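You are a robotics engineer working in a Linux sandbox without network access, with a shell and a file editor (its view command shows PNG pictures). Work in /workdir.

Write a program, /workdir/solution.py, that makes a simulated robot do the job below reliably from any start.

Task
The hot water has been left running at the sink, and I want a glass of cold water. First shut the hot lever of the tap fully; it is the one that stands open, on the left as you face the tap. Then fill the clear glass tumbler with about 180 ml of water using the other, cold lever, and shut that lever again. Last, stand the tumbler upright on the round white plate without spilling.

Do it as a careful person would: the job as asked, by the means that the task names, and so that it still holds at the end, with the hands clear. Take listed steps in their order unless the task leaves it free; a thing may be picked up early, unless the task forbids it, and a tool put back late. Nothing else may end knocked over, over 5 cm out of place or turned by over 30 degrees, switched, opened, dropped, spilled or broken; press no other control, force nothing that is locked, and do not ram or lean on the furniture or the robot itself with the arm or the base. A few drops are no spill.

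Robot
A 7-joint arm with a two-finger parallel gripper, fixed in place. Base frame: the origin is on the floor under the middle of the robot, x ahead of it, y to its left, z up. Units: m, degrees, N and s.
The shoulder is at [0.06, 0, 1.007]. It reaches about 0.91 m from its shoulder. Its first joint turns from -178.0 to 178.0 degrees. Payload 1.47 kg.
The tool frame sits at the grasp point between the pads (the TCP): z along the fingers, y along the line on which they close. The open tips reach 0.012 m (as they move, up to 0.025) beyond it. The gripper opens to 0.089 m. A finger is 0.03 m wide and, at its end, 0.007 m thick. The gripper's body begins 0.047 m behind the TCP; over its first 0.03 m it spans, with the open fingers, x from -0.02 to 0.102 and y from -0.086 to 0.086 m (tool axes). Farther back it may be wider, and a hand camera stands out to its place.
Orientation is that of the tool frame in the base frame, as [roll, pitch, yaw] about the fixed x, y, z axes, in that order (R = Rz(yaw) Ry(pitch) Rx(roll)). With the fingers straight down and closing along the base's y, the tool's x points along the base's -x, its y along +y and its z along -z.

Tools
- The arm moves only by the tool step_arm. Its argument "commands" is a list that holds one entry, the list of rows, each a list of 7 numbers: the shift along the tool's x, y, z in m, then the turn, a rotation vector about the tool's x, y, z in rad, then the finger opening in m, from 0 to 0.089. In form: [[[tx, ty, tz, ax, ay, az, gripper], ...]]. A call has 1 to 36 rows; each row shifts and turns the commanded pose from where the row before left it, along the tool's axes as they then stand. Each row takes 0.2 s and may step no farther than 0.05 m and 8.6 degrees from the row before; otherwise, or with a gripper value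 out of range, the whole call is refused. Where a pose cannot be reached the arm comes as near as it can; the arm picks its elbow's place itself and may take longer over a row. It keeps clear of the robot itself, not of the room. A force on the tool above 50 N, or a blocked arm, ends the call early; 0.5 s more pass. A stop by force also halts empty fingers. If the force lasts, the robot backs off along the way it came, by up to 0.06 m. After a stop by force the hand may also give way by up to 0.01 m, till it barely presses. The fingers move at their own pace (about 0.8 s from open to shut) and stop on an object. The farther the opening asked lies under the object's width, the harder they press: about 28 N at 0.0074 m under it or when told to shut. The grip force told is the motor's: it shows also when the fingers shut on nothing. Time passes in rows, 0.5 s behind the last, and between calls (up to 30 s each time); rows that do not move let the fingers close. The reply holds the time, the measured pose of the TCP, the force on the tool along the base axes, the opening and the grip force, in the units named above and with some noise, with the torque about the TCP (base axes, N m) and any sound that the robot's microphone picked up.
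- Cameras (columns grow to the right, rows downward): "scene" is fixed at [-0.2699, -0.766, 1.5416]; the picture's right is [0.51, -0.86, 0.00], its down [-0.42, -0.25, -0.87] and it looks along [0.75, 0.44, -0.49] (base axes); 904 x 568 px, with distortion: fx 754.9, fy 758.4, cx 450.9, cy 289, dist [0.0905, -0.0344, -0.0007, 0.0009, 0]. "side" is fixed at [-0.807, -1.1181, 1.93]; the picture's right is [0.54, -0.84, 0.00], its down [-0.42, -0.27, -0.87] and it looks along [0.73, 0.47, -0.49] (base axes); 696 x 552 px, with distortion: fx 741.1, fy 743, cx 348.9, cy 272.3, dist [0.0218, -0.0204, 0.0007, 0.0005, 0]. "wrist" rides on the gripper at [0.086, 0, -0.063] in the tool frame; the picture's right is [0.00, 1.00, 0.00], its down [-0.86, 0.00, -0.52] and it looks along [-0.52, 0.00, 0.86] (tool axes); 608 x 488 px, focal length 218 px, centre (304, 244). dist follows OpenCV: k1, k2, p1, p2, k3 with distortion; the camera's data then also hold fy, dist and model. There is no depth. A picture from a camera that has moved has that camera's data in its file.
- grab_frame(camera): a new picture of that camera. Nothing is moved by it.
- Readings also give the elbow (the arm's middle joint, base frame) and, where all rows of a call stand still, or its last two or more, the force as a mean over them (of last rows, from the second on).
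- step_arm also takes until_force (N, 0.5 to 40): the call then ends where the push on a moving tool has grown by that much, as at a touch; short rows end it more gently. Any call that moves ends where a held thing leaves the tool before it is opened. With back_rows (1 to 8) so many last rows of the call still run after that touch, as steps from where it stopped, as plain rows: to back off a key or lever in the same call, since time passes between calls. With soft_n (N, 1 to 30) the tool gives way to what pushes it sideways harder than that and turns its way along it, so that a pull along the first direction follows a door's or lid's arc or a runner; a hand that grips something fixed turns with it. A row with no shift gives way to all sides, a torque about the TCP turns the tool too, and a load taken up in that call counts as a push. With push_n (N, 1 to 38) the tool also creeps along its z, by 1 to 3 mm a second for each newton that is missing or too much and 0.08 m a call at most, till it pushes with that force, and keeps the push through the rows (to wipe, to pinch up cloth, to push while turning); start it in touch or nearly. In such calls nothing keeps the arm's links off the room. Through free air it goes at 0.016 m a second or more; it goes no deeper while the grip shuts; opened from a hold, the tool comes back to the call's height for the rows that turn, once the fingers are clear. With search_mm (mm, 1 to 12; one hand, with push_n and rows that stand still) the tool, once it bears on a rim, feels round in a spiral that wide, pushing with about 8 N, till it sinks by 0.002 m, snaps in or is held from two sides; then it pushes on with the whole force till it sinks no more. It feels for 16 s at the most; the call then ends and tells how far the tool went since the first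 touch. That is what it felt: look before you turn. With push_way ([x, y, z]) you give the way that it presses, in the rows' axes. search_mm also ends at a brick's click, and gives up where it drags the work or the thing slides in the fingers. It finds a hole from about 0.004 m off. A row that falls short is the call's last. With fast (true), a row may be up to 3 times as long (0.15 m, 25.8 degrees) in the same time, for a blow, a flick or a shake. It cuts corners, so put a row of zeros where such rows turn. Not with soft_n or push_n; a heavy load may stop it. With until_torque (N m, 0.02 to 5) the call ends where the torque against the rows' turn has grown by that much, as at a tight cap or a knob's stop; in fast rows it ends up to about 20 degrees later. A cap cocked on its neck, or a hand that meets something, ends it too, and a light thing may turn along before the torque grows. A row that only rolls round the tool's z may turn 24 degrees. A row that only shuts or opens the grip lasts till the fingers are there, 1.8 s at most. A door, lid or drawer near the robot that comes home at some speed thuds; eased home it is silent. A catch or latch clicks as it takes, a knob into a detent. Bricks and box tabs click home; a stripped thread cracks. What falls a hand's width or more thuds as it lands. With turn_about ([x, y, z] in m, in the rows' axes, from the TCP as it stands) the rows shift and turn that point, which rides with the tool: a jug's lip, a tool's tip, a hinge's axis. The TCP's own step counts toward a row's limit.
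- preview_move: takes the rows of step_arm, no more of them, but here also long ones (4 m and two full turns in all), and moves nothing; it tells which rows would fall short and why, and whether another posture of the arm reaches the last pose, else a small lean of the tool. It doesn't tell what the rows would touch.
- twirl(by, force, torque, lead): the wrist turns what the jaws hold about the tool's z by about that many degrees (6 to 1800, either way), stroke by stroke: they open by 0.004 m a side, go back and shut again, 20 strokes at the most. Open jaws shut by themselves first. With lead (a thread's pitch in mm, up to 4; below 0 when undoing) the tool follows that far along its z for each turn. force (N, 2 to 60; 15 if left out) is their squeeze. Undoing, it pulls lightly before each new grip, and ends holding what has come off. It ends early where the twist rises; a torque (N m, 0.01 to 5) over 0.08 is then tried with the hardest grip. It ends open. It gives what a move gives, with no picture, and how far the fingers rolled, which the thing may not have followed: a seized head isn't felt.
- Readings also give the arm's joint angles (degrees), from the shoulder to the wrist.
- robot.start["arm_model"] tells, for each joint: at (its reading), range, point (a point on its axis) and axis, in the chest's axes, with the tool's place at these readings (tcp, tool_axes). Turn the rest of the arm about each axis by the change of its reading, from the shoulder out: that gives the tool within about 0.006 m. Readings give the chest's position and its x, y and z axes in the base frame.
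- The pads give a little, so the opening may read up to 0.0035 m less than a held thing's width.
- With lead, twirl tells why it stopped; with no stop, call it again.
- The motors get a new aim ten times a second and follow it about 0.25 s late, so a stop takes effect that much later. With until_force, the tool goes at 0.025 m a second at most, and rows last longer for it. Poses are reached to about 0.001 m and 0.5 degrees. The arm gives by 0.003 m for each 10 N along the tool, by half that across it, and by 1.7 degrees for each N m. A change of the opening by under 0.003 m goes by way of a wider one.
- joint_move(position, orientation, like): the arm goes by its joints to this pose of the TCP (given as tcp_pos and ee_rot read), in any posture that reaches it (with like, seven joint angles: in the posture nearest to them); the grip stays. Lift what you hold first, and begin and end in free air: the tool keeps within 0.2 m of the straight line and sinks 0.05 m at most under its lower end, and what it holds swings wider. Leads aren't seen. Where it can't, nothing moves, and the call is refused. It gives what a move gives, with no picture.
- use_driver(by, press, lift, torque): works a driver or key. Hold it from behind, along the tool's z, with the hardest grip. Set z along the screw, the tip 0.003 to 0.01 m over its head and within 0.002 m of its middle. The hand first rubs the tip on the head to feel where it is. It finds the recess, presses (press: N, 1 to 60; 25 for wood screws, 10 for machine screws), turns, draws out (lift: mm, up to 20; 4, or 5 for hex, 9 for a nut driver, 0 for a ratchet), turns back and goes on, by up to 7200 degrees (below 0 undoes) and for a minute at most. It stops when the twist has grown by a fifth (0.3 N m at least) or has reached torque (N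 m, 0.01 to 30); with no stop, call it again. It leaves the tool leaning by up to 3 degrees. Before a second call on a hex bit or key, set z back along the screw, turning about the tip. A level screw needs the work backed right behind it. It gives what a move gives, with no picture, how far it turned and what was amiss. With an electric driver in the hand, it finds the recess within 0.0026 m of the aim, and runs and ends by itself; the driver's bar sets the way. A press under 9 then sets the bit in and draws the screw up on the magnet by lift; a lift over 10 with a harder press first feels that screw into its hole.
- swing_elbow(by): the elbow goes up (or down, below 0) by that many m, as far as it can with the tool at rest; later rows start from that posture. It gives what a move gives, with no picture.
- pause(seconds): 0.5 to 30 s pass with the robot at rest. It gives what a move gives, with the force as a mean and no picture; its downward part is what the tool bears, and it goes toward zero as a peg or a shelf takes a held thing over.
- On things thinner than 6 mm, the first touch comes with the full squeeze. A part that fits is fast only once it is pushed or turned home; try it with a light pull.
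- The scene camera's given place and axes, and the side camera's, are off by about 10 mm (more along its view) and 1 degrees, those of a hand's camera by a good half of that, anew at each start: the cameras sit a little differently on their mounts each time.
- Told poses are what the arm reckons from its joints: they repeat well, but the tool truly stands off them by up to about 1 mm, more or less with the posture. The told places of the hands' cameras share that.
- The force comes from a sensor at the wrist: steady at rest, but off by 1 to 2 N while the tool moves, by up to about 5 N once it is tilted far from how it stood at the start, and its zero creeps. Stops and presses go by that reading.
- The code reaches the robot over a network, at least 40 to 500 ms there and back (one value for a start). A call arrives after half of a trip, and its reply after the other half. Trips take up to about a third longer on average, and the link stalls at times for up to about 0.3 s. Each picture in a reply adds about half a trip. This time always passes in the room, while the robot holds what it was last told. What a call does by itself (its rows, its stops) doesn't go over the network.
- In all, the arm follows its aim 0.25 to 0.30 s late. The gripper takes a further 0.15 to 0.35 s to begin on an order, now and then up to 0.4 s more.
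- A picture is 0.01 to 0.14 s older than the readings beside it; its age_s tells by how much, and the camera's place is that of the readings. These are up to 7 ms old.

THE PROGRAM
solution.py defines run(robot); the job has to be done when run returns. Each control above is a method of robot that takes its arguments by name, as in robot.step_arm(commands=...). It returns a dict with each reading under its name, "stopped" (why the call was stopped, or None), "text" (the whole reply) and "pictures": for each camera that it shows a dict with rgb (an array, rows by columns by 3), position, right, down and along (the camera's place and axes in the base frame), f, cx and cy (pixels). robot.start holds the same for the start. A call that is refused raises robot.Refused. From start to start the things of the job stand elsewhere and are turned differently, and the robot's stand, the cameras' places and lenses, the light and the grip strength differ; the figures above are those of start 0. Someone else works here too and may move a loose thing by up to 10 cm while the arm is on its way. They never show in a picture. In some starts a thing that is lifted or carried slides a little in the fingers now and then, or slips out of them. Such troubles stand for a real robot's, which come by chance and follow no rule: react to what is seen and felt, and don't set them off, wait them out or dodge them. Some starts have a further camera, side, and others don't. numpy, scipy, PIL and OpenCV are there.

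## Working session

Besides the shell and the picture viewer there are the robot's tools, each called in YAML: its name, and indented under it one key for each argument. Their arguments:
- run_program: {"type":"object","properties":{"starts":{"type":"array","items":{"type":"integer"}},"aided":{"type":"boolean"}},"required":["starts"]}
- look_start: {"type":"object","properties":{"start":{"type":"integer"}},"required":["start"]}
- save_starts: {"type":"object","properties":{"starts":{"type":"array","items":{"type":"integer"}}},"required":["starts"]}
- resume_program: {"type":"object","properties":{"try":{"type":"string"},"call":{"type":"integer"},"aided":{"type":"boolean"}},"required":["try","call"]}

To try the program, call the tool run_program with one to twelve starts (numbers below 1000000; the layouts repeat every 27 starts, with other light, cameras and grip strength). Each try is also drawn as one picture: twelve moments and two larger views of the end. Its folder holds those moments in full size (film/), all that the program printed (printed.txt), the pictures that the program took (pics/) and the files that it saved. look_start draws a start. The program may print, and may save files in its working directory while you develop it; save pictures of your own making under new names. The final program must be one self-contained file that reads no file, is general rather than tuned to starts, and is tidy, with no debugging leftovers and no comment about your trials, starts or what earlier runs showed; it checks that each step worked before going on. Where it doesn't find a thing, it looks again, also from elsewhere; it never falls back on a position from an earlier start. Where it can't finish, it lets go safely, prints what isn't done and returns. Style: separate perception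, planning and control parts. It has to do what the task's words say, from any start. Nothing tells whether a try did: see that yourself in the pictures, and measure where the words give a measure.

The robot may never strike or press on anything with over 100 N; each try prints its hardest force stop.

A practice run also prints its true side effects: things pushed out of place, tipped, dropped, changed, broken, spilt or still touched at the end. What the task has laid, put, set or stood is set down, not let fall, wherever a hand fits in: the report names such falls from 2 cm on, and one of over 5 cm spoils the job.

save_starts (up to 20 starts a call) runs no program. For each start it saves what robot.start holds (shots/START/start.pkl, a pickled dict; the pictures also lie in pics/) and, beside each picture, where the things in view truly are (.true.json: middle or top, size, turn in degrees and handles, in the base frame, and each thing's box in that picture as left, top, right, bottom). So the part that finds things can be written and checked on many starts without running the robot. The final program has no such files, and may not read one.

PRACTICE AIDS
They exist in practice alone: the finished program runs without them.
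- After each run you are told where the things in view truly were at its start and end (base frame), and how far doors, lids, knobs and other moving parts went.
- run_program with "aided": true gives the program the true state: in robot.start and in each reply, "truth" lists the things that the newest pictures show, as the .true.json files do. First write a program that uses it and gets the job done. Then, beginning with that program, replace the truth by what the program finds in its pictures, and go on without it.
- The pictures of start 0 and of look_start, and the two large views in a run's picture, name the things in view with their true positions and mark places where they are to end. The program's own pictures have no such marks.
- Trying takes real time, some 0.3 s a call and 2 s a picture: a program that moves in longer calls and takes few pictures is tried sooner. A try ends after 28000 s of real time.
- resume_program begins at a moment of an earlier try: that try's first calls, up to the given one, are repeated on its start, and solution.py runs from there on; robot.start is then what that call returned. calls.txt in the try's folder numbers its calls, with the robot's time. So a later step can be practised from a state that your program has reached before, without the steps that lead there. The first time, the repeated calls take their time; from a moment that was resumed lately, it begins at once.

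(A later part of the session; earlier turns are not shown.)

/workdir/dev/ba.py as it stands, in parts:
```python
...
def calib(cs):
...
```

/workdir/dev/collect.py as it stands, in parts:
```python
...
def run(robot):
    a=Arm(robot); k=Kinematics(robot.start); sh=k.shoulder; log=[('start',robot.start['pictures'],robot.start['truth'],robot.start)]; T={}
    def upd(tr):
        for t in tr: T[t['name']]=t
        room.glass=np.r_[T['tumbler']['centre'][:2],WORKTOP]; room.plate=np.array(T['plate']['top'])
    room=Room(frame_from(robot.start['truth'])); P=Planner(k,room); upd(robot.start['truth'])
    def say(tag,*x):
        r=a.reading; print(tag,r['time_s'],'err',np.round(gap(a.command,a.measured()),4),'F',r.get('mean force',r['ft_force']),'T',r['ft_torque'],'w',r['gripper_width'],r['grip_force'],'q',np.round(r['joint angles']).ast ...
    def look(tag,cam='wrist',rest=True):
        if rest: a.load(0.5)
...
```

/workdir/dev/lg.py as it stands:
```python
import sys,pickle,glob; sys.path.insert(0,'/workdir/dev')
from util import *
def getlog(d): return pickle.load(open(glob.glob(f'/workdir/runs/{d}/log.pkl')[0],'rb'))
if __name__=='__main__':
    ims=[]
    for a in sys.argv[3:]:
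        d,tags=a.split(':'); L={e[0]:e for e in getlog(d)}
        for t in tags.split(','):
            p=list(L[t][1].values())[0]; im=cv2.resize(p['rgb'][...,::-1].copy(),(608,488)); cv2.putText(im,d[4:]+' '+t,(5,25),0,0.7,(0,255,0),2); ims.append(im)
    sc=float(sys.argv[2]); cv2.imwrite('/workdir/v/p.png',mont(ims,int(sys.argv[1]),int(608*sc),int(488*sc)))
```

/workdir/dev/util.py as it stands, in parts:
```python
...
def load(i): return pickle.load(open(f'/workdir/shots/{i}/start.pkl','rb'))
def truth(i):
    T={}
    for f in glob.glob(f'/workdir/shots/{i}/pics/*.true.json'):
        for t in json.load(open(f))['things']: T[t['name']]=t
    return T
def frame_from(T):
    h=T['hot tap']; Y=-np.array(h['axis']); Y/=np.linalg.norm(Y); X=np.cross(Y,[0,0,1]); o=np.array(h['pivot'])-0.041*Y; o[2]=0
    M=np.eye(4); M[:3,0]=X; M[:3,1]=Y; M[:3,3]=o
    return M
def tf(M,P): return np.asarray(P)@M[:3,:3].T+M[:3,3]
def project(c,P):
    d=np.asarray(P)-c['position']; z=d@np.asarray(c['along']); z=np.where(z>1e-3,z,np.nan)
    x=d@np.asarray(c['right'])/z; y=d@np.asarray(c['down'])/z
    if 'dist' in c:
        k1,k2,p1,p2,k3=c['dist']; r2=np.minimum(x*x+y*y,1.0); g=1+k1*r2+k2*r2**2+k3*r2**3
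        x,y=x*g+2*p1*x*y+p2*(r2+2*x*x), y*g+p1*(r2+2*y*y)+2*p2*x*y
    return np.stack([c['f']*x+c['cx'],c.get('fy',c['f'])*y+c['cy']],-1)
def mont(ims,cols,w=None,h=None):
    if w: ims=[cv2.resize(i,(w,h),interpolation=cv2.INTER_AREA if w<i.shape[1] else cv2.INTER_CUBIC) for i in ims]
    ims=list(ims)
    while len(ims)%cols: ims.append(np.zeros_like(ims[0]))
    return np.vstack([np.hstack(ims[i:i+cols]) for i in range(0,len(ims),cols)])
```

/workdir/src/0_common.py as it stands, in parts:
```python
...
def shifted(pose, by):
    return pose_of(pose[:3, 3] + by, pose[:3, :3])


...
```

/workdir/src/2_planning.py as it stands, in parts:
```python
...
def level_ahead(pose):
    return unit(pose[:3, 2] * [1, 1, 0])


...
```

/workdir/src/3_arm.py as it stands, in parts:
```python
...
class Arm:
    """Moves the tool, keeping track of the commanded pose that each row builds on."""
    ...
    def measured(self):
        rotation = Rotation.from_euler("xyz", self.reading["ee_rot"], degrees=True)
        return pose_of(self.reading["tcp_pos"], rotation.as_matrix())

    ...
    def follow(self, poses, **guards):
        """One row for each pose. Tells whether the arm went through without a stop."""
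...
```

View /workdir/runs/007_start5/film.png

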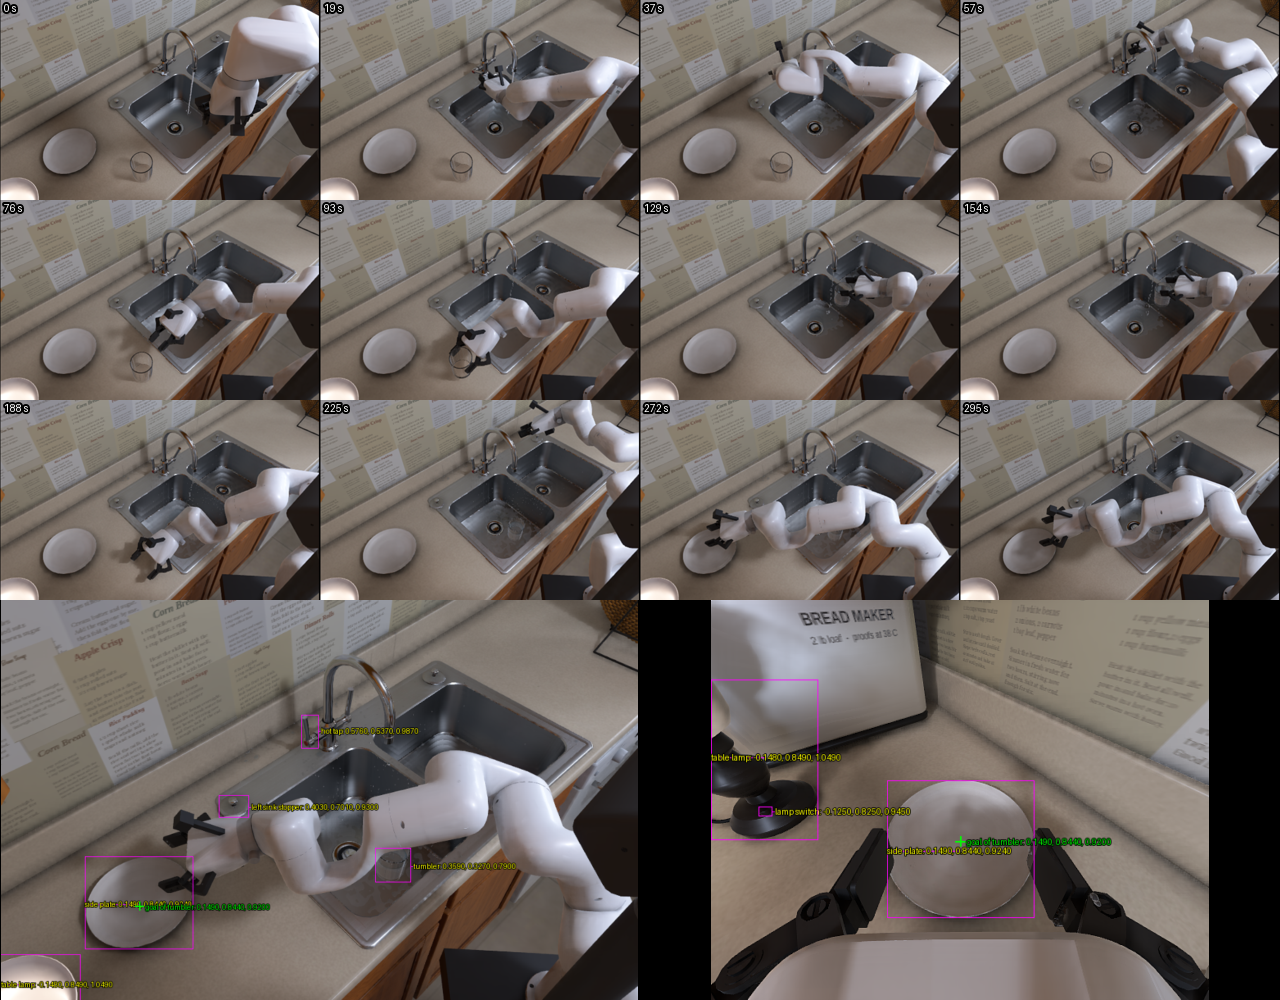

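```bash
cd /workdir; grep -n "" runs/007_start7/calls.txt | sed -n '48,68p'; cat > dev/slip1.py <<'EOF'

def run(robot):
    a=Arm(robot); a.opening=0.06; a.command=a.measured()
    s=a.command.copy(); d=-level_ahead(s)
    def say(tag):
        r=a.reading; g=[t for t in r.get('truth',[]) if t['name']=='tumbler']
        print(tag,r['time_s'],r['tcp_pos'],r['ft_force'],r['ft_torque'],r['gripper_width'],r['grip_force'],[(np.round(np.array(t['centre'])-r['tcp_pos'],4),t['tilt']) for t in g],r['stopped'],r.get('sound'))
    robot.grab_frame(camera='wrist')
    for i in range(1,22):
        a.follow([shifted(s,d*0.01*(i-.5)),shifted(s,d*0.01*i)]); say(i)
    robot.grab_frame(camera='wrist')
EOF
cat src/0_common.py src/2_planning.py src/3_arm.py dev/slip1.py > solution.py
```

```text
48:48 72.5 s step_arm
49:49 73.6 s pause
50:50 73.7 s grab_frame
51:51 75.2 s step_arm
52:52 76.3 s pause
53:53 76.5 s grab_frame
54:54 79.6 s step_arm
55:55 80.7 s pause
56:56 80.9 s grab_frame
57:57 83.5 s pause
58:58 85.2 s step_arm
59:59 86.6 s step_arm
60:60 87.7 s pause
61:61 87.8 s grab_frame
62:62 90.5 s pause
63:63 97.5 s step_arm
64:64 98.6 s pause
65:65 98.8 s grab_frame
66:66 103.4 s pause
67:67 108.0 s step_arm
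68:68 111.7 s pause
```

resume_program:
  try: "007_start7"
  call: 62
  aided: true

```text
start 7: the program ran to its end; ended at 115 s after 23 calls; force stops 0; side effects: glass is still touched; picture: runs/008_start7/film.png
truly, at the start (base frame, m): hot tap middle [0.454, -0.563, 0.977], turned to 60.0 degrees (shut 0.0, open 85.0); tumbler middle [0.481, -0.071, 0.96], turned -45.0 degrees; plate top [0.781, -0.274, 0.92], turned 39.0 degrees; twin lever tap spout middle [0.362, -0.561, 1.141], turned to 0.0 degrees (shut 0.0, open 60.0); cold tap middle [0.377, -0.666, 0.987], turned to 0.0 degrees (shut 0.0, open 85.0)
truly, at the end (base frame, m): hot tap middle [0.466, -0.575, 0.987], turned to 0.9 degrees (shut 0.0, open 85.0); tumbler middle [0.316, -0.19, 0.962], turned -39.0 degrees; plate top [0.781, -0.274, 0.92], turned 39.0 degrees; twin lever tap spout middle [0.362, -0.561, 1.141], turned to 0.0 degrees (shut 0.0, open 60.0); left sink stopper middle [0.631, -0.403, 0.93], turned -135.0 degrees
truly, parts that move: hot tap turns from 0 (shut) to 85 (open) degrees: 60 at the start, 0.9 to 60 on the way, 0.9 at the end; twin lever tap spout turns from 0 (shut) to 60 (open) degrees: 0 at the start, 0 to 0 on the way, 0 at the end; cold tap turns from 0 (shut) to 85 (open) degrees: 0 at the start, 0 to 16.6 on the way, 16.6 at the end; lamp switch slides from 0 (shut) to 3 (open) mm: -0 at the start, -0 to -0 on the way, -0 at the end
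7, 0.02] 0.0776 27.9 [(array([ 0.0035,  0.0014, -0.0228]), 0)] None None
4 96.7 [0.4458, -0.0958, 1.0184] [0.2, 0.2, -3.6] [0.05, -0.09, 0.01] 0.0776 28.3 [(array([ 0.0032,  0.0008, -0.0234]), 0)] None None
5 97.7 [0.4378, -0.102, 1.0178] [0.3, 0.2, -3.6] [0.05, -0.06, 0.02] 0.0776 27.8 [(array([ 0.0032,  0.001 , -0.0228]), 0)] None None
6 98.8 [0.4299, -0.1074, 1.0178] [0.0, 0.3, -3.4] [0.04, -0.07, -0.03] 0.0776 27.7 [(array([ 0.0031,  0.0014, -0.0228]), 0)] None None
7 99.8 [0.4213, -0.1131, 1.0177] [0.3, 0.2, -3.6] [0.06, -0.08, 0.01] 0.0776 27.5 [(array([ 0.0027,  0.0011, -0.0227]), 0)] None None
8 100.8 [0.4125, -0.119, 1.0181] [0.1, 0.0, -3.4] [0.05, -0.05, 0.03] 0.0776 27.7 [(array([ 0.0035,  0.001 , -0.0231]), 0)] None None
9 101.9 [0.4048, -0.125, 1.0187] [0.1, 0.1, -3.7] [0.08, -0.1, 0.01] 0.0776 28.0 [(array([ 0.0032,  0.001 , -0.0227]), 0)] None None
10 102.9 [0.3969, -0.1309, 1.0192] [0.1, 0.6, 0.0] [0.05, -0.03, 0.03] 0.0784 11.1 [(array([ 0.0051,  0.0029, -0.0562]), 3)] None None
11 103.9 [0.3889, -0.1366, 1.0193] [1.1, 0.9, 2.5] [0.24, -0.06, 0.0] 0.0784 28.1 [(array([ 0.0061,  0.0036, -0.0563]), 2)] None None
12 105.0 [0.3806, -0.1428, 1.0195] [1.2, 1.1, 2.4] [0.28, -0.02, -0.02] 0.0784 27.7 [(array([ 0.0074,  0.0038, -0.0565]), 0)] None None
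13 106.0 [0.3729, -0.148, 1.0196] [0.5, 0.8, 1.6] [0.28, -0.09, -0.04] 0.0784 27.6 [(array([ 0.0071,  0.004 , -0.0566]), 1)] None None
14 107.0 [0.3641, -0.154, 1.0193] [0.8, 1.0, 1.9] [0.24, -0.03, -0.04] 0.0784 27.5 [(array([ 0.0089,  0.005 , -0.0563]), 2)] None None
15 108.1 [0.3559, -0.1595, 1.019] [0.3, 0.7, -0.7] [0.26, -0.03, 0.04] 0.0784 28.0 [(array([ 0.0091,  0.0055, -0.056 ]), 2)] None None
16 109.1 [0.3483, -0.1654, 1.0187] [0.2, 0.2, -1.3] [0.12, -0.06, 0.0] 0.0784 27.3 [(array([ 0.0087,  0.0054, -0.0557]), 2)] None None
17 110.2 [0.3403, -0.1716, 1.0184] [0.1, 0.2, -1.7] [0.14, -0.05, 0.02] 0.0784 28.1 [(array([ 0.0087,  0.0056, -0.0564]), 2)] None None
18 111.2 [0.332, -0.1773, 1.0185] [0.7, 0.2, -3.2] [0.02, 0.01, 0.05] 0.0784 28.0 [(array([ 0.009 ,  0.0053, -0.0565]), 2)] None None
19 112.2 [0.3241, -0.1828, 1.0179] [0.2, 0.4, -4.3] [0.1, -0.14, 0.01] 0.0784 28.1 [(array([ 0.0089,  0.0048, -0.0559]), 2)] None None
20 113.2 [0.3153, -0.1889, 1.0177] [0.2, -0.1, -3.8] [0.08, -0.08, 0.04] 0.0784 27.8 [(array([ 0.0087,  0.0049, -0.0557]), 2)] None None
21 114.3 [0.3072, -0.1947, 1.0184] [0.1, -0.2, -3.5] [0.06, -0.05, 0.05] 0.0784 27.8 [(array([ 0.0088,  0.0047, -0.0564]), 2)] None None
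```

```bash
cd /workdir
python3 dev/lg.py 3 1 007_start9:A,B,hot_front,hot_wide,hot_near,hot_done,cold_front,cold_wide,cold_near; grep stroke runs/007_start7/printed.txt | cut -c1-330
```

```text
stroke 29.2 err [0. 0.] F [1.0, -1.5, -0.8] T [-0.04, 0.04, 0.0] w 0.0127 28.0 q [  78  -34 -114  100  -97   48   84] stopped in row 17: the force on the tool changed by as much as was asked; the commanded pose now lies on the row's line, as far along as the tool got [-0.0056  0.0752  1.0294]
stroke 57.9 err [0.0025 0.5334] F [2.9, -4.7, -0.4] T [0.2, -0.34, 0.11] w 0.0127 27.9 q [ -75   28   -2   94   98   51 -119] None [-0.0193 -0.0715  1.0294]
stroke 192.9 err [0. 0.] F [-0.2, 0.5, -1.1] T [-0.22, -0.11, 0.0] w 0.0127 27.4 q [-65  33 -14  79  70  53 -84] stopped in row 8: the force on the tool changed by as much as was asked; the commanded pose now lies on the row's line, as far along as the tool got [ 1.0000e-04 -7.1400e-02  1.0317e+00]
```

View /workdir/v/p.png

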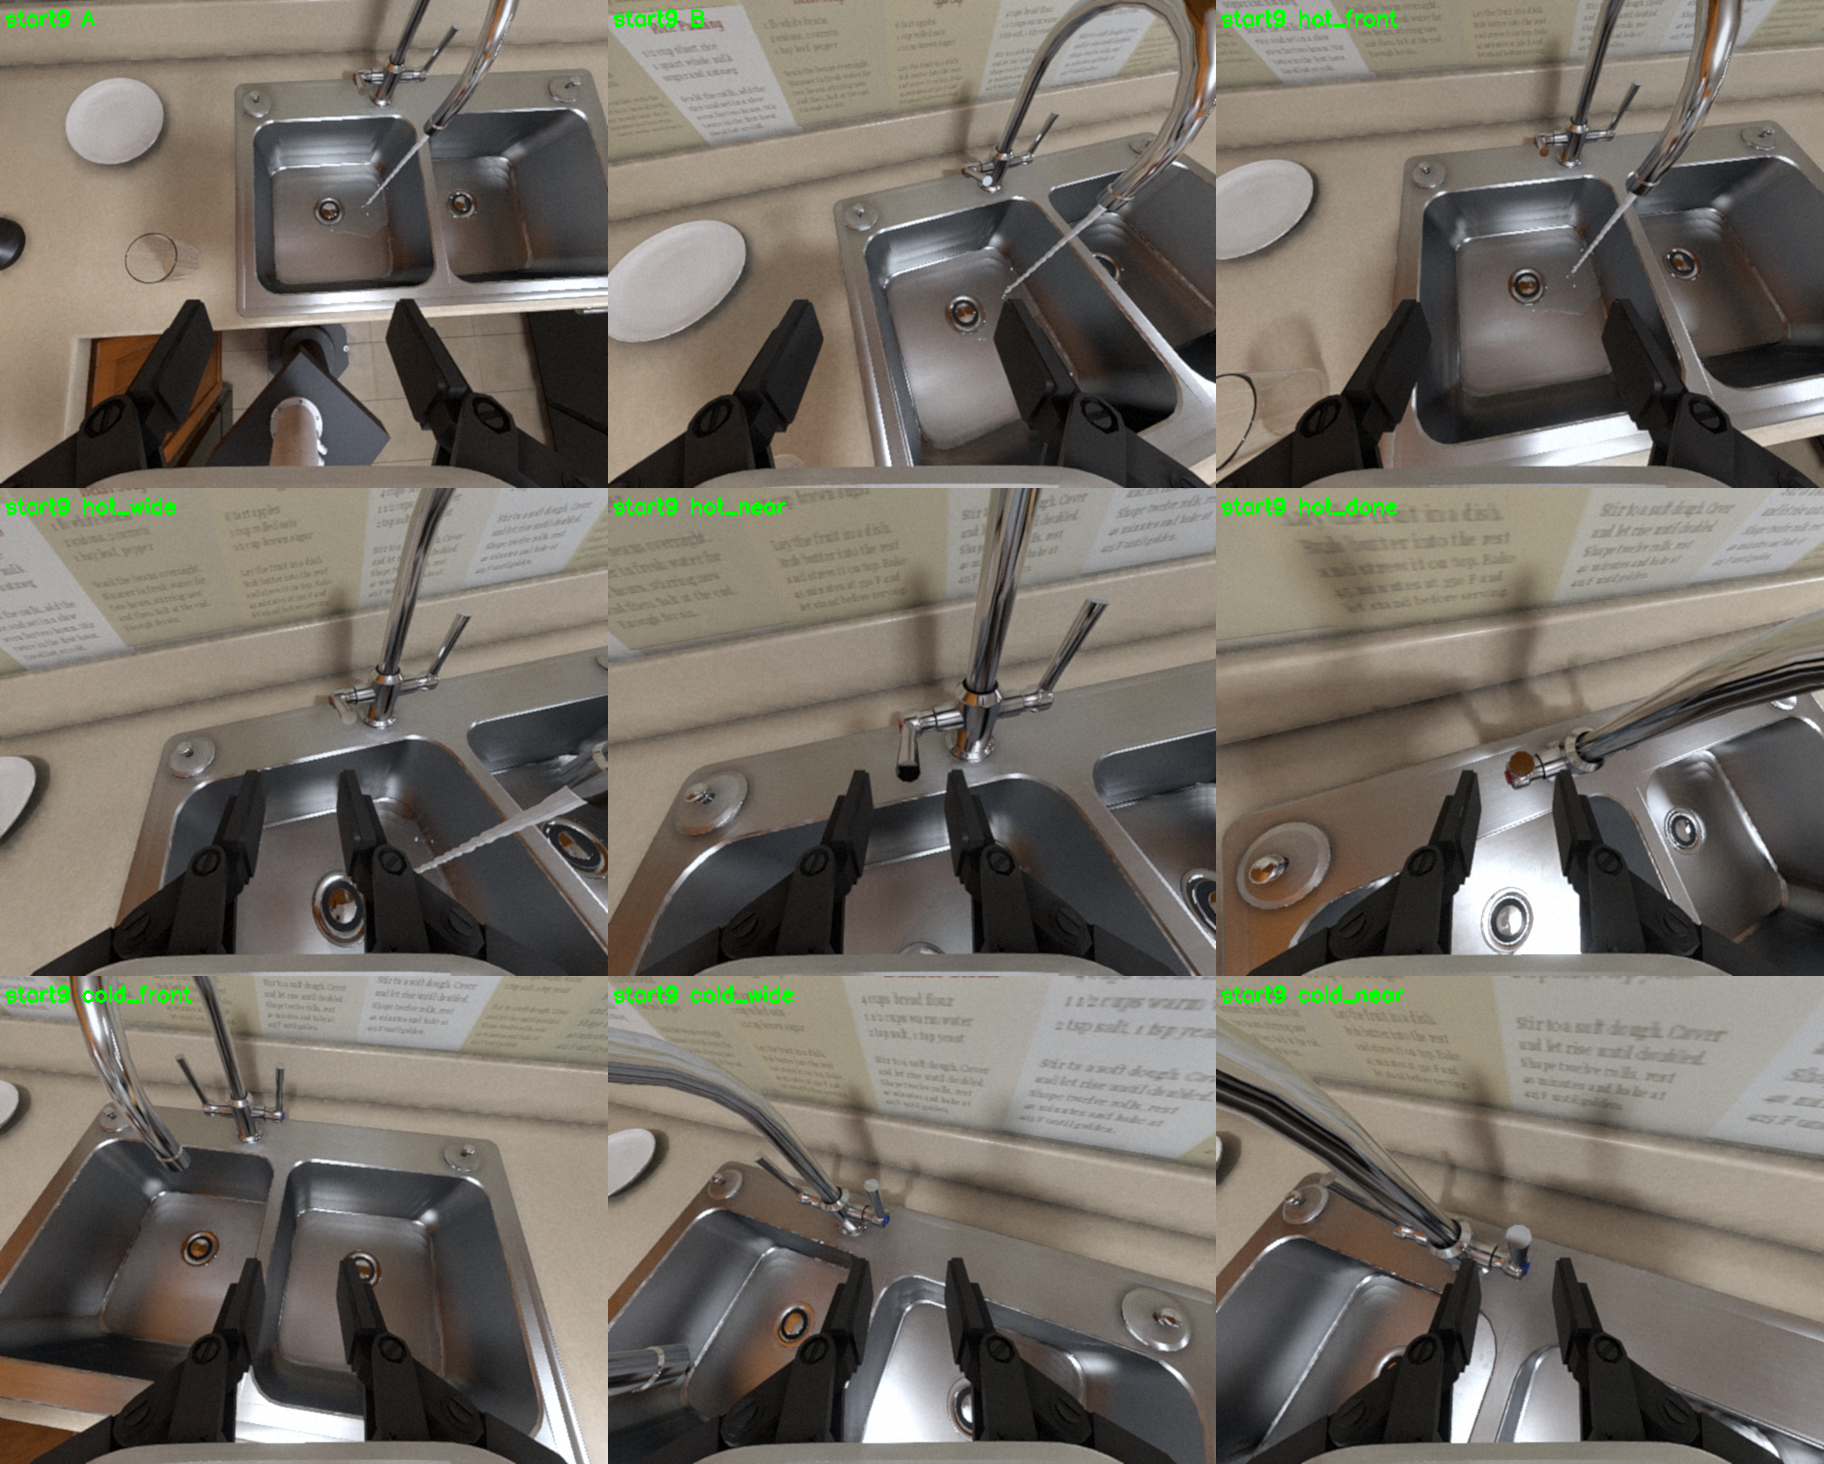

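```bash
cd /workdir; cat > dev/top.py <<'EOF'
import sys; sys.path.insert(0,'/workdir/dev')
from util import *
ims=[]
for i in map(int,sys.argv[1:]):
    s=load(i); M=frame_from(truth(i))
    X,Y=np.meshgrid(np.arange(.2,-.75,-.004),np.arange(.9,-.7,-.004),indexing='ij')
    P=tf(M,np.stack([X,Y,np.full_like(X,.915)],-1))
    for cam in ('scene','wrist','side'):
        if cam not in s['pictures']: ims.append(np.zeros(X.shape+(3,),np.uint8)); continue
        c=s['pictures'][cam]; uv=np.nan_to_num(project(c,P),nan=-1).astype(np.float32)
        im=cv2.remap(c['rgb'][...,::-1].copy(),uv[...,0],uv[...,1],cv2.INTER_LINEAR); cv2.putText(im,f'{i}',(3,15),0,.5,(0,255,0),1); ims.append(im)
cv2.imwrite('/workdir/v/p.png',mont(ims,6,300,178))
EOF
python3 dev/top.py 0 1 2 3 4 5 6 7 8 9 10 11 12 13 14 15 16 17; python3 -c "
import sys; sys.path.insert(0,'dev')
from util import *
s=load(4); print({k:v for k,v in s['pictures']['wrist'].items() if k!='rgb'}); print({k:v for k,v in s['pictures']['scene'].items() if k!='rgb'}); print(truth(4))
for i in range(40):
    s=load(i); c=s['pictures']['wrist']; R=Rot.from_euler('xyz',s['ee_rot'],degrees=True).as_matrix(); print(i,c['rgb'].shape,c['f'],'dist' in c,((np.array(c['position'])-s['tcp_pos'])@R).round(3),(np.array(c['along'])@R).round(2), s['pictures']['scene']['rgb'].shape, 'side' in s['pictures'])
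"
```

```text
{'position': array([0.1999, 0.1441, 1.3494]), 'right': array([-4.e-04,  1.e+00,  8.e-04]), 'down': array([ 8.564e-01, -1.000e-04,  5.162e-01]), 'along': array([ 5.162e-01,  8.000e-04, -8.564e-01]), 'f': 218.1, 'cx': 304.0, 'cy': 244.0, 'age_s': 0.027}
{'position': array([0.158 , 0.6575, 1.746 ]), 'right': array([-0.8161, -0.5779,  0.    ]), 'down': array([-0.4231,  0.5974, -0.6813]), 'along': array([ 0.3937, -0.556 , -0.732 ]), 'f': 675.7, 'cx': 450.9, 'cy': 289.0, 'fy': 678.8, 'dist': array([ 0.0905, -0.0344, -0.0007,  0.0009,  0.    ]), 'model': 'radial', 'age_s': 0.031}
{'hot tap': {'name': 'hot tap', 'centre': [0.769, 0.023, 0.977], 'handles': [[0.731, 0.031, 0.999]], 'moves': 'turns', 'axis': [0.0, -1.0, 0.0], 'pivot': [0.787, 0.0, 0.966], 'now': 60.0, 'shut_open': [0.0, 85.0], 'box': [355, 213, 394, 234]}, 'tumbler': {'name': 'tumbler', 'centre': [0.44, 0.39, 0.96], 'size': [0.08, 0.078, 0.092], 'yaw': 0.0, 'tilt': 0, 'foot_top_z': [0.914, 1.006], 'box': [349, 449, 416, 540]}, 'plate': {'name': 'plate', 'top': [0.689, 0.401, 0.92], 'size': [0.117, 0.117], 'yaw': -79.0}}
0 (488, 608, 3) 218.1 False [ 0.086 -0.001 -0.064] [-0.52 -0.    0.86] (568, 904, 3) True
1 (488, 608, 3) 218.1 False [ 0.087  0.    -0.064] [-0.52  0.    0.86] (568, 904, 3) True
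2 (488, 608, 3) 218.1 False [ 0.085 -0.    -0.064] [-0.52  0.    0.86] (568, 904, 3) True
3 (488, 608, 3) 218.1 False [ 0.086  0.001 -0.063] [-0.52 -0.    0.86] (568, 904, 3) True
4 (488, 608, 3) 218.1 False [ 0.086 -0.001 -0.063] [-0.52  0.    0.86] (568, 904, 3) True
5 (488, 608, 3) 218.1 False [ 0.088  0.001 -0.063] [-0.52 -0.    0.86] (568, 904, 3) True
6 (488, 608, 3) 218.1 False [ 0.087  0.001 -0.064] [-0.52  0.    0.86] (568, 904, 3) True
7 (488, 608, 3) 218.1 False [ 0.087 -0.    -0.063] [-0.52  0.    0.86] (568, 904, 3) True
8 (488, 608, 3) 218.1 False [ 0.086 -0.001 -0.064] [-0.52 -0.    0.85] (568, 904, 3) True
9 (488, 608, 3) 218.1 False [ 0.087  0.    -0.063] [-0.52  0.    0.86] (568, 904, 3) True
10 (488, 608, 3) 218.1 False [ 0.086  0.001 -0.064] [-0.52  0.    0.86] (568, 904, 3) True
11 (488, 608, 3) 218.1 False [ 0.085 -0.    -0.063] [-0.52 -0.    0.86] (568, 904, 3) True
12 (488, 608, 3) 218.1 False [ 0.086 -0.001 -0.064] [-0.52 -0.    0.86] (568, 904, 3) True
13 (488, 608, 3) 218.1 False [ 0.087  0.    -0.063] [-0.52  0.    0.86] (568, 904, 3) True
14 (488, 608, 3) 218.1 False [ 0.086 -0.001 -0.064] [-0.52  0.    0.86] (568, 904, 3) True
15 (488, 608, 3) 218.1 False [ 0.086  0.001 -0.064] [-0.52 -0.    0.86] (568, 904, 3) True
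16 (488, 608, 3) 218.1 False [ 0.085 -0.    -0.063] [-0.52  0.    0.86] (568, 904, 3) True
17 (488, 608, 3) 218.1 False [ 0.086  0.    -0.063] [-0.52 -0.    0.86] (568, 904, 3) True
18 (488, 608, 3) 218.1 False [ 0.087  0.    -0.063] [-0.52 -0.    0.86] (568, 904, 3) True
19 (488, 608, 3) 218.1 False [ 0.087 -0.001 -0.064] [-0.52 -0.    0.86] (568, 904, 3) True
20 (488, 608, 3) 218.1 False [ 0.085 -0.    -0.063] [-0.52 -0.    0.86] (568, 904, 3) True
21 (488, 608, 3) 218.1 False [ 0.086 -0.    -0.063] [-0.52 -0.    0.86] (568, 904, 3) True
22 (488, 608, 3) 218.1 False [ 0.085  0.    -0.063] [-0.52 -0.    0.86] (568, 904, 3) True
23 (488, 608, 3) 218.1 False [ 0.087 -0.    -0.063] [-0.52  0.    0.86] (568, 904, 3) True
24 (488, 608, 3) 218.1 False [ 0.086  0.    -0.063] [-0.52  0.    0.86] (568, 904, 3) True
25 (488, 608, 3) 218.1 False [ 0.087  0.001 -0.064] [-0.52  0.    0.86] (568, 904, 3) True
26 (488, 608, 3) 218.1 False [ 0.086  0.001 -0.063] [-0.52  0.    0.86] (568, 904, 3) True
27 (488, 608, 3) 218.1 False [ 0.086  0.001 -0.064] [-0.52  0.    0.86] (568, 904, 3) True
28 (488, 608, 3) 218.1 False [ 0.087 -0.001 -0.064] [-0.52  0.    0.86] (568, 904, 3) True
29 (488, 608, 3) 218.1 False [ 0.086 -0.001 -0.063] [-0.52 -0.    0.86] (568, 904, 3) True
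30 (488, 608, 3) 218.1 False [ 0.087 -0.001 -0.063] [-0.52  0.    0.86] (568, 904, 3) True
31 (488, 608, 3) 218.1 False [ 0.087  0.    -0.063] [-0.52 -0.    0.86] (568, 904, 3) True
32 (488, 608, 3) 218.1 False [ 0.086  0.001 -0.064] [-0.52 -0.    0.86] (568, 904, 3) True
33 (488, 608, 3) 218.1 False [ 0.086 -0.001 -0.063] [-0.52 -0.    0.86] (568, 904, 3) True
34 (488, 608, 3) 218.1 False [ 0.087  0.    -0.063] [-0.52  0.    0.86] (568, 904, 3) True
35 (488, 608, 3) 218.1 False [ 0.086  0.001 -0.063] [-0.52  0.    0.86] (568, 904, 3) True
36 (488, 608, 3) 218.1 False [ 0.087  0.    -0.063] [-0.52  0.    0.86] (568, 904, 3) True
37 (488, 608, 3) 218.1 False [ 0.086  0.001 -0.063] [-0.52 -0.    0.86] (568, 904, 3) True
38 (488, 608, 3) 218.1 False [ 0.086 -0.001 -0.064] [-0.52 -0.    0.86] (568, 904, 3) True
39 (488, 608, 3) 218.1 False [ 0.086 -0.    -0.064] [-0.52  0.    0.86] (568, 904, 3) True
```

View /workdir/v/p.png

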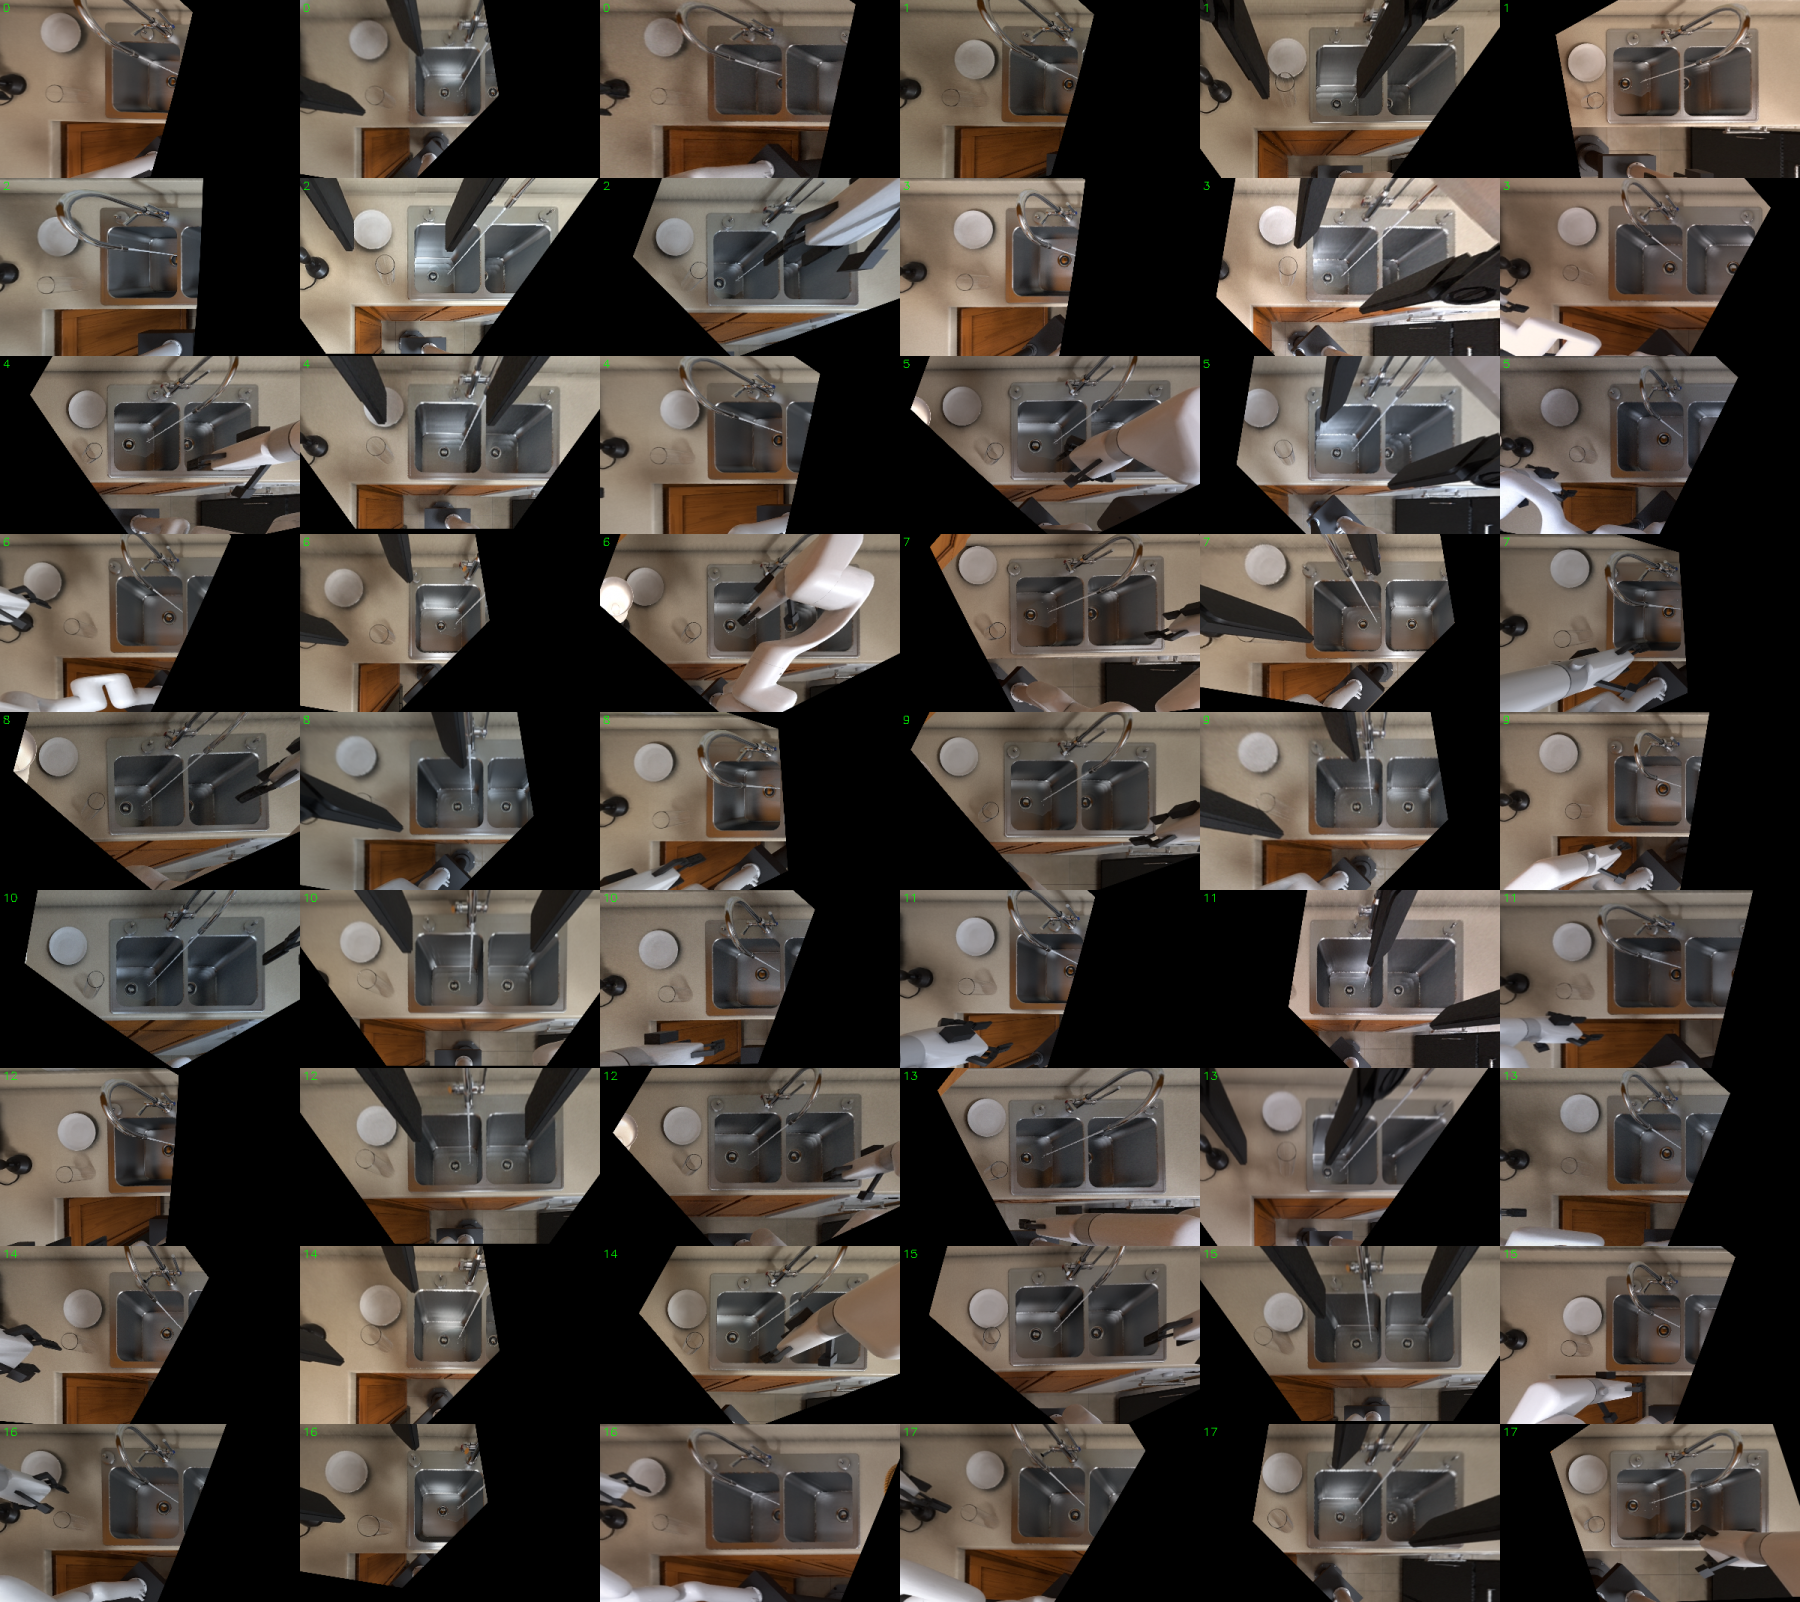

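```bash
cd /workdir; python3 - <<'EOF'
import sys; sys.path.insert(0,'/workdir/dev')
from lg import *
ims=[]
for d,t in (('007_start9','pick2_far'),('007_start5','plate_far'),('007_start13','hot_wide'),('007_start7','pick_far')):
    L={e[0]:e for e in getlog(d)}; im=L[t][1]['wrist']['rgb'][...,::-1]
    im=(255*(im/255.)**0.6).astype(np.uint8)
    c=cv2.resize(im[240:488,80:530],None,fx=2,fy=2,interpolation=cv2.INTER_CUBIC); ims.append(c)
cv2.imwrite('v/p.png',mont(ims,2))
print([t for t in L['A'][2] if t['name'] in('side plate','twin lever tap spout')])
print([t for e in L.values() for t in e[2] if t['name'] in('side plate',)][:1])
EOF
```

```text
[{'name': 'twin lever tap spout', 'centre': [0.362, -0.561, 1.141], 'handles': [[0.287, -0.486, 1.09]], 'moves': 'turns', 'axis': [0.0, 0.0, 1.0], 'pivot': [0.422, -0.621, 1.006], 'now': 0.0, 'shut_open': [0.0, 60.0]}]
[{'name': 'side plate', 'centre': [0.781, -0.274, 0.924], 'size': [0.2, 0.197, 0.02], 'yaw': 39.0, 'tilt': 0, 'foot_top_z': [0.914, 0.934]}]
```

View /workdir/v/p.png

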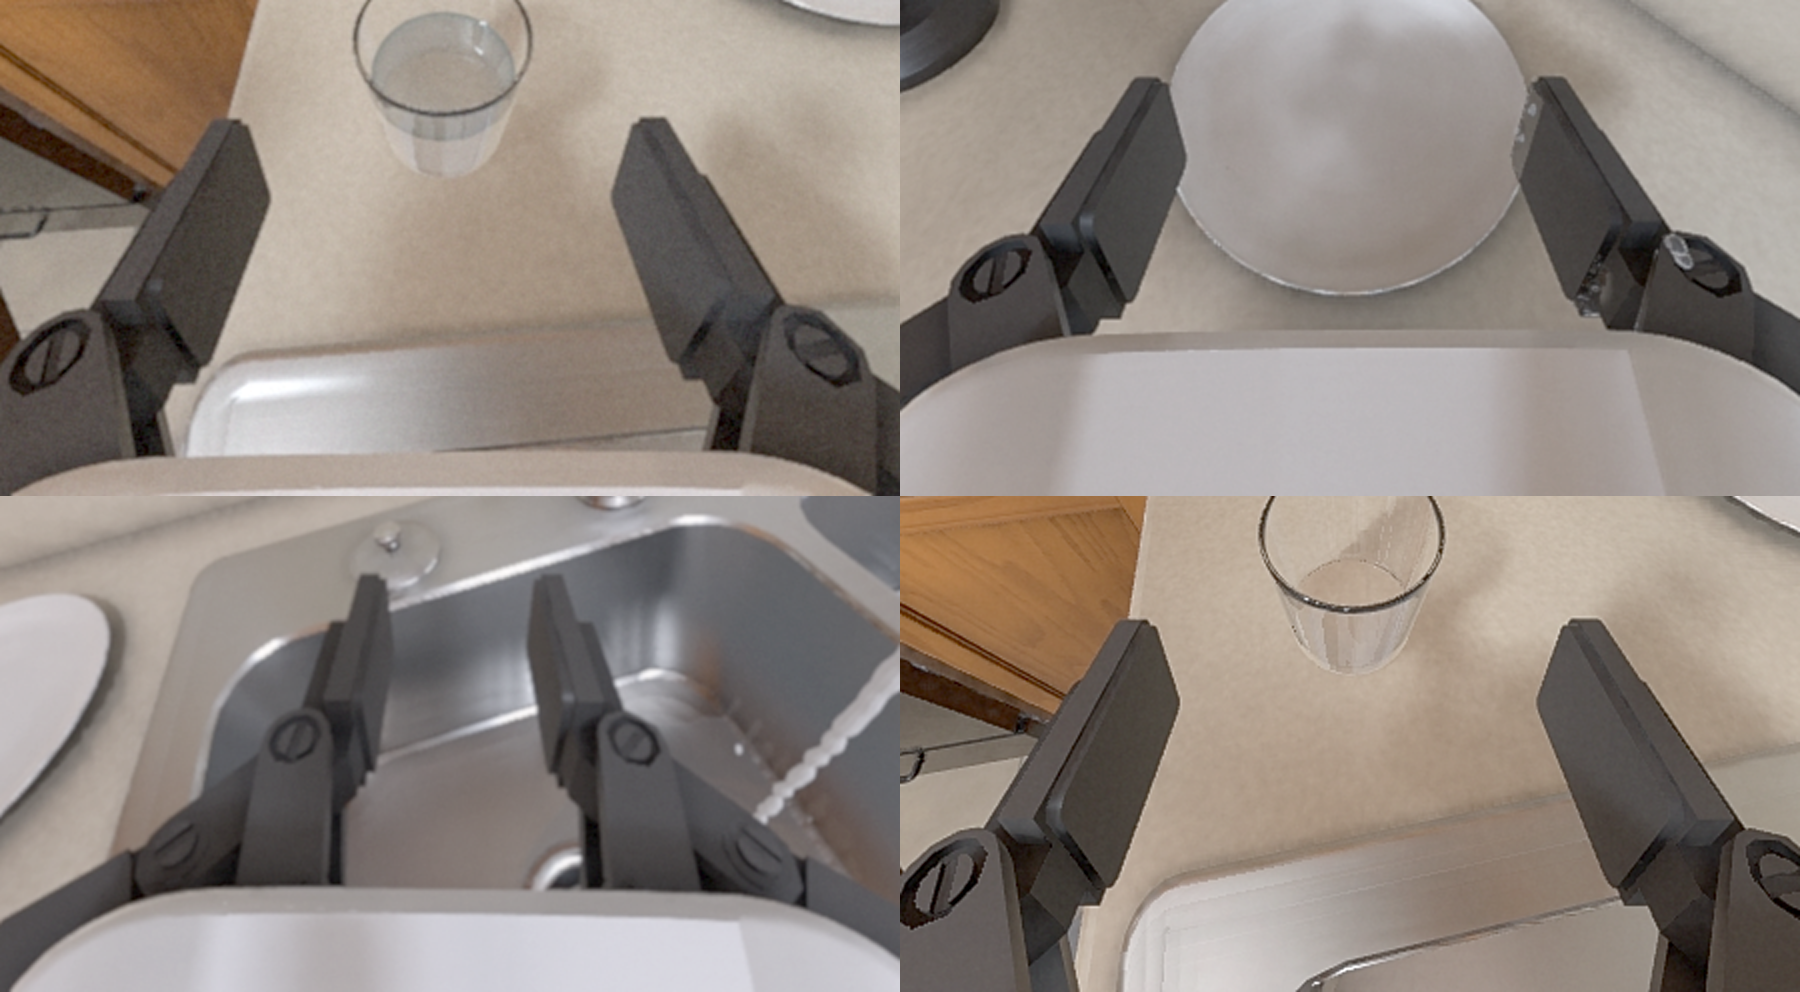

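```bash
cd /workdir; cat dev/ba.py; nproc; free -g | head -2
```

```text
import sys; sys.path.insert(0,'/workdir/dev')
from util import *
from scipy.optimize import least_squares
def corrected(c,x):
    A=np.stack([c['right'],c['down'],c['along']],1).astype(float)
    u,_,vt=np.linalg.svd(A); A=u@vt
    B=A@Rot.from_rotvec(x[3:6]).as_matrix()
    d=dict(c); d.update(position=c['position']+A@x[:3],right=B[:,0],down=B[:,1],along=B[:,2]); return d
def rays(c,uv):
    uv=np.asarray(uv,float); d=((uv[...,0:1]-c['cx'])/c['f'])*c['right']+((uv[...,1:2]-c['cy'])/c['f'])*c['down']+c['along']
    return d/np.linalg.norm(d,axis=-1,keepdims=True)
def tri(cs,uvs):
    A=np.zeros((3,3)); b=np.zeros(3)
    for c,uv in zip(cs,uvs):
        d=rays(c,uv); P=np.eye(3)-np.outer(d,d); A+=P; b+=P@c['position']
    p=np.linalg.solve(A,b)
    return p,[np.round(project(c,p)-uv,1) for c,uv in zip(cs,uvs)]
def calib(cs):
    sift=cv2.SIFT_create(contrastThreshold=0.02); F=[]
    for c in cs:
        g=cv2.cvtColor(c['rgb'],cv2.COLOR_RGB2GRAY); m=np.zeros_like(g); m[:285]=255
        k,d=sift.detectAndCompute(g,m); F.append((np.array([a.pt for a in k])-0.25,d))
    pairs=[]
    for i in range(len(cs)):
        for j in range(i):
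            ms=cv2.BFMatcher().knnMatch(F[i][1],F[j][1],k=2); ms=[a for a,b in ms if a.distance<0.75*b.distance]
            if ms: pairs.append((i,j,F[i][0][[a.queryIdx for a in ms]],F[j][0][[a.trainIdx for a in ms]]))
    def res(x,prior=True):
        C=[corrected(c,x) for c in cs]; out=[]
        for i,j,a,b in pairs:
            ra,rb=rays(C[i],a+x[6:8]),rays(C[j],b+x[6:8]); t=C[i]['position']-C[j]['position']; t/=np.linalg.norm(t)
            na,nb=np.cross(t,ra),np.cross(t,rb)
            out.append(218*np.sum(na*rb,1)/np.sqrt((na**2).sum(1)+(nb**2).sum(1)))
        return np.r_[np.concatenate(out),x[:3]/0.005*0.3,x[3:6]/0.01*0.3,x[6:8]*100]
    x=np.zeros(8)
    for sc in (3,1,0.4): x=least_squares(res,x,loss='cauchy',f_scale=sc,x_scale=0.01).x
    r=res(x); print('matches',len(r),'inl',(abs(r)<0.7).sum(),'med',np.median(abs(r)),'x',(x[:3]*1000).round(1),np.degrees(x[3:6]).round(2))
    return x
if __name__=='__main__':
    L=pickle.load(open(sys.argv[1],'rb')); cs=[r['pictures']['wrist'] for t,c,r in L if c=='wrist']
    print(cs[0].keys())
    x=calib(cs); calib(cs[:4]); calib(cs[2:])
    pickle.dump([corrected(c,x) for c in cs],open('/tmp/cs.pkl','wb'))
2
               total        used        free      shared  buff/cache   available
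Mem:               3           0           3           0           0           3
```

```bash
cd /workdir; cat > dev/refcal.py <<'EOF'
import sys,os; sys.path.insert(0,'/workdir/dev')
from lg import *
from ba import *
RUNS=sorted(os.path.basename(os.path.dirname(f)) for f in glob.glob('/workdir/runs/00[67]*/log.pkl'))
if __name__=='__main__':
    out={}
    for d in RUNS:
        L=getlog(d); D={e[0]:e for e in L}
        tags=['A','B','hot_front','hot_wide','hot_near','hot_donewide','cold_front','cold_wide','cold_near','cold_donewide','pick_far','pick_near','plate_far','plate_near','shut_wide']
        cs=[D[t][1]['wrist'] for t in tags if t in D]
        print(d,end=' '); out[d]=calib(cs)[:6]
    pickle.dump(out,open('/workdir/dev/refcal.pkl','wb'))
EOF
time python3 dev/refcal.py
```

```text
006_start16 matches 3714 inl 1777 med 0.9750052728191327 x [-1.4 -1.4 15.1] [ 0.16 -0.26 -0.27]
006_start3 matches 4791 inl 1919 med 3.428330769686308 x [-6.9  1.3 -6.6] [-0.29 -0.05 -0.22]
007_start0 matches 4905 inl 2182 med 1.9178227552758105 x [-1.1  4.6 -7.6] [-0.33  0.12  0.41]
007_start11 matches 4307 inl 1595 med 6.620590827936659 x [ 6.7 -0.6 -1.4] [ 0.03  0.35 -0.09]
007_start13 matches 5081 inl 2783 med 0.38318264143964403 x [-2.3 -1.3 -8.6] [-0.02 -0.63 -0.01]
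007_start2 matches 2990 inl 1386 med 1.4265986977086247 x [ 2.7 -4.4 -2.6] [-0.33 -0.39 -0.11]
007_start20 matches 6233 inl 3151 med 0.6674877630876382 x [3.  2.7 6.9] [-0.18 -0.04  0.29]
007_start22 matches 4261 inl 1960 med 1.6060066717730965 x [6.5 3.1 8.5] [-0.48  0.16  0.15]
007_start24 matches 3503 inl 1465 med 3.10416748946296 x [-5.1 -0.2  2.5] [ 0.24 -0.04  0.25]
007_start5 matches 5791 inl 2837 med 0.868100022736113 x [-0.7  8.8 -4.6] [0.49 0.5  0.02]
007_start7 matches 4496 inl 2180 med 0.8993415896278074 x [-2.3  1.1  4.1] [-0.06 -0.06  0.04]
007_start9 matches 4457 inl 1809 med 3.4794029310177157 x [ 0.  -0.7  0.5] [-0.02  0.44  0.08]
real	0m40.147s
user	1m6.196s
sys	0m2.027s
```

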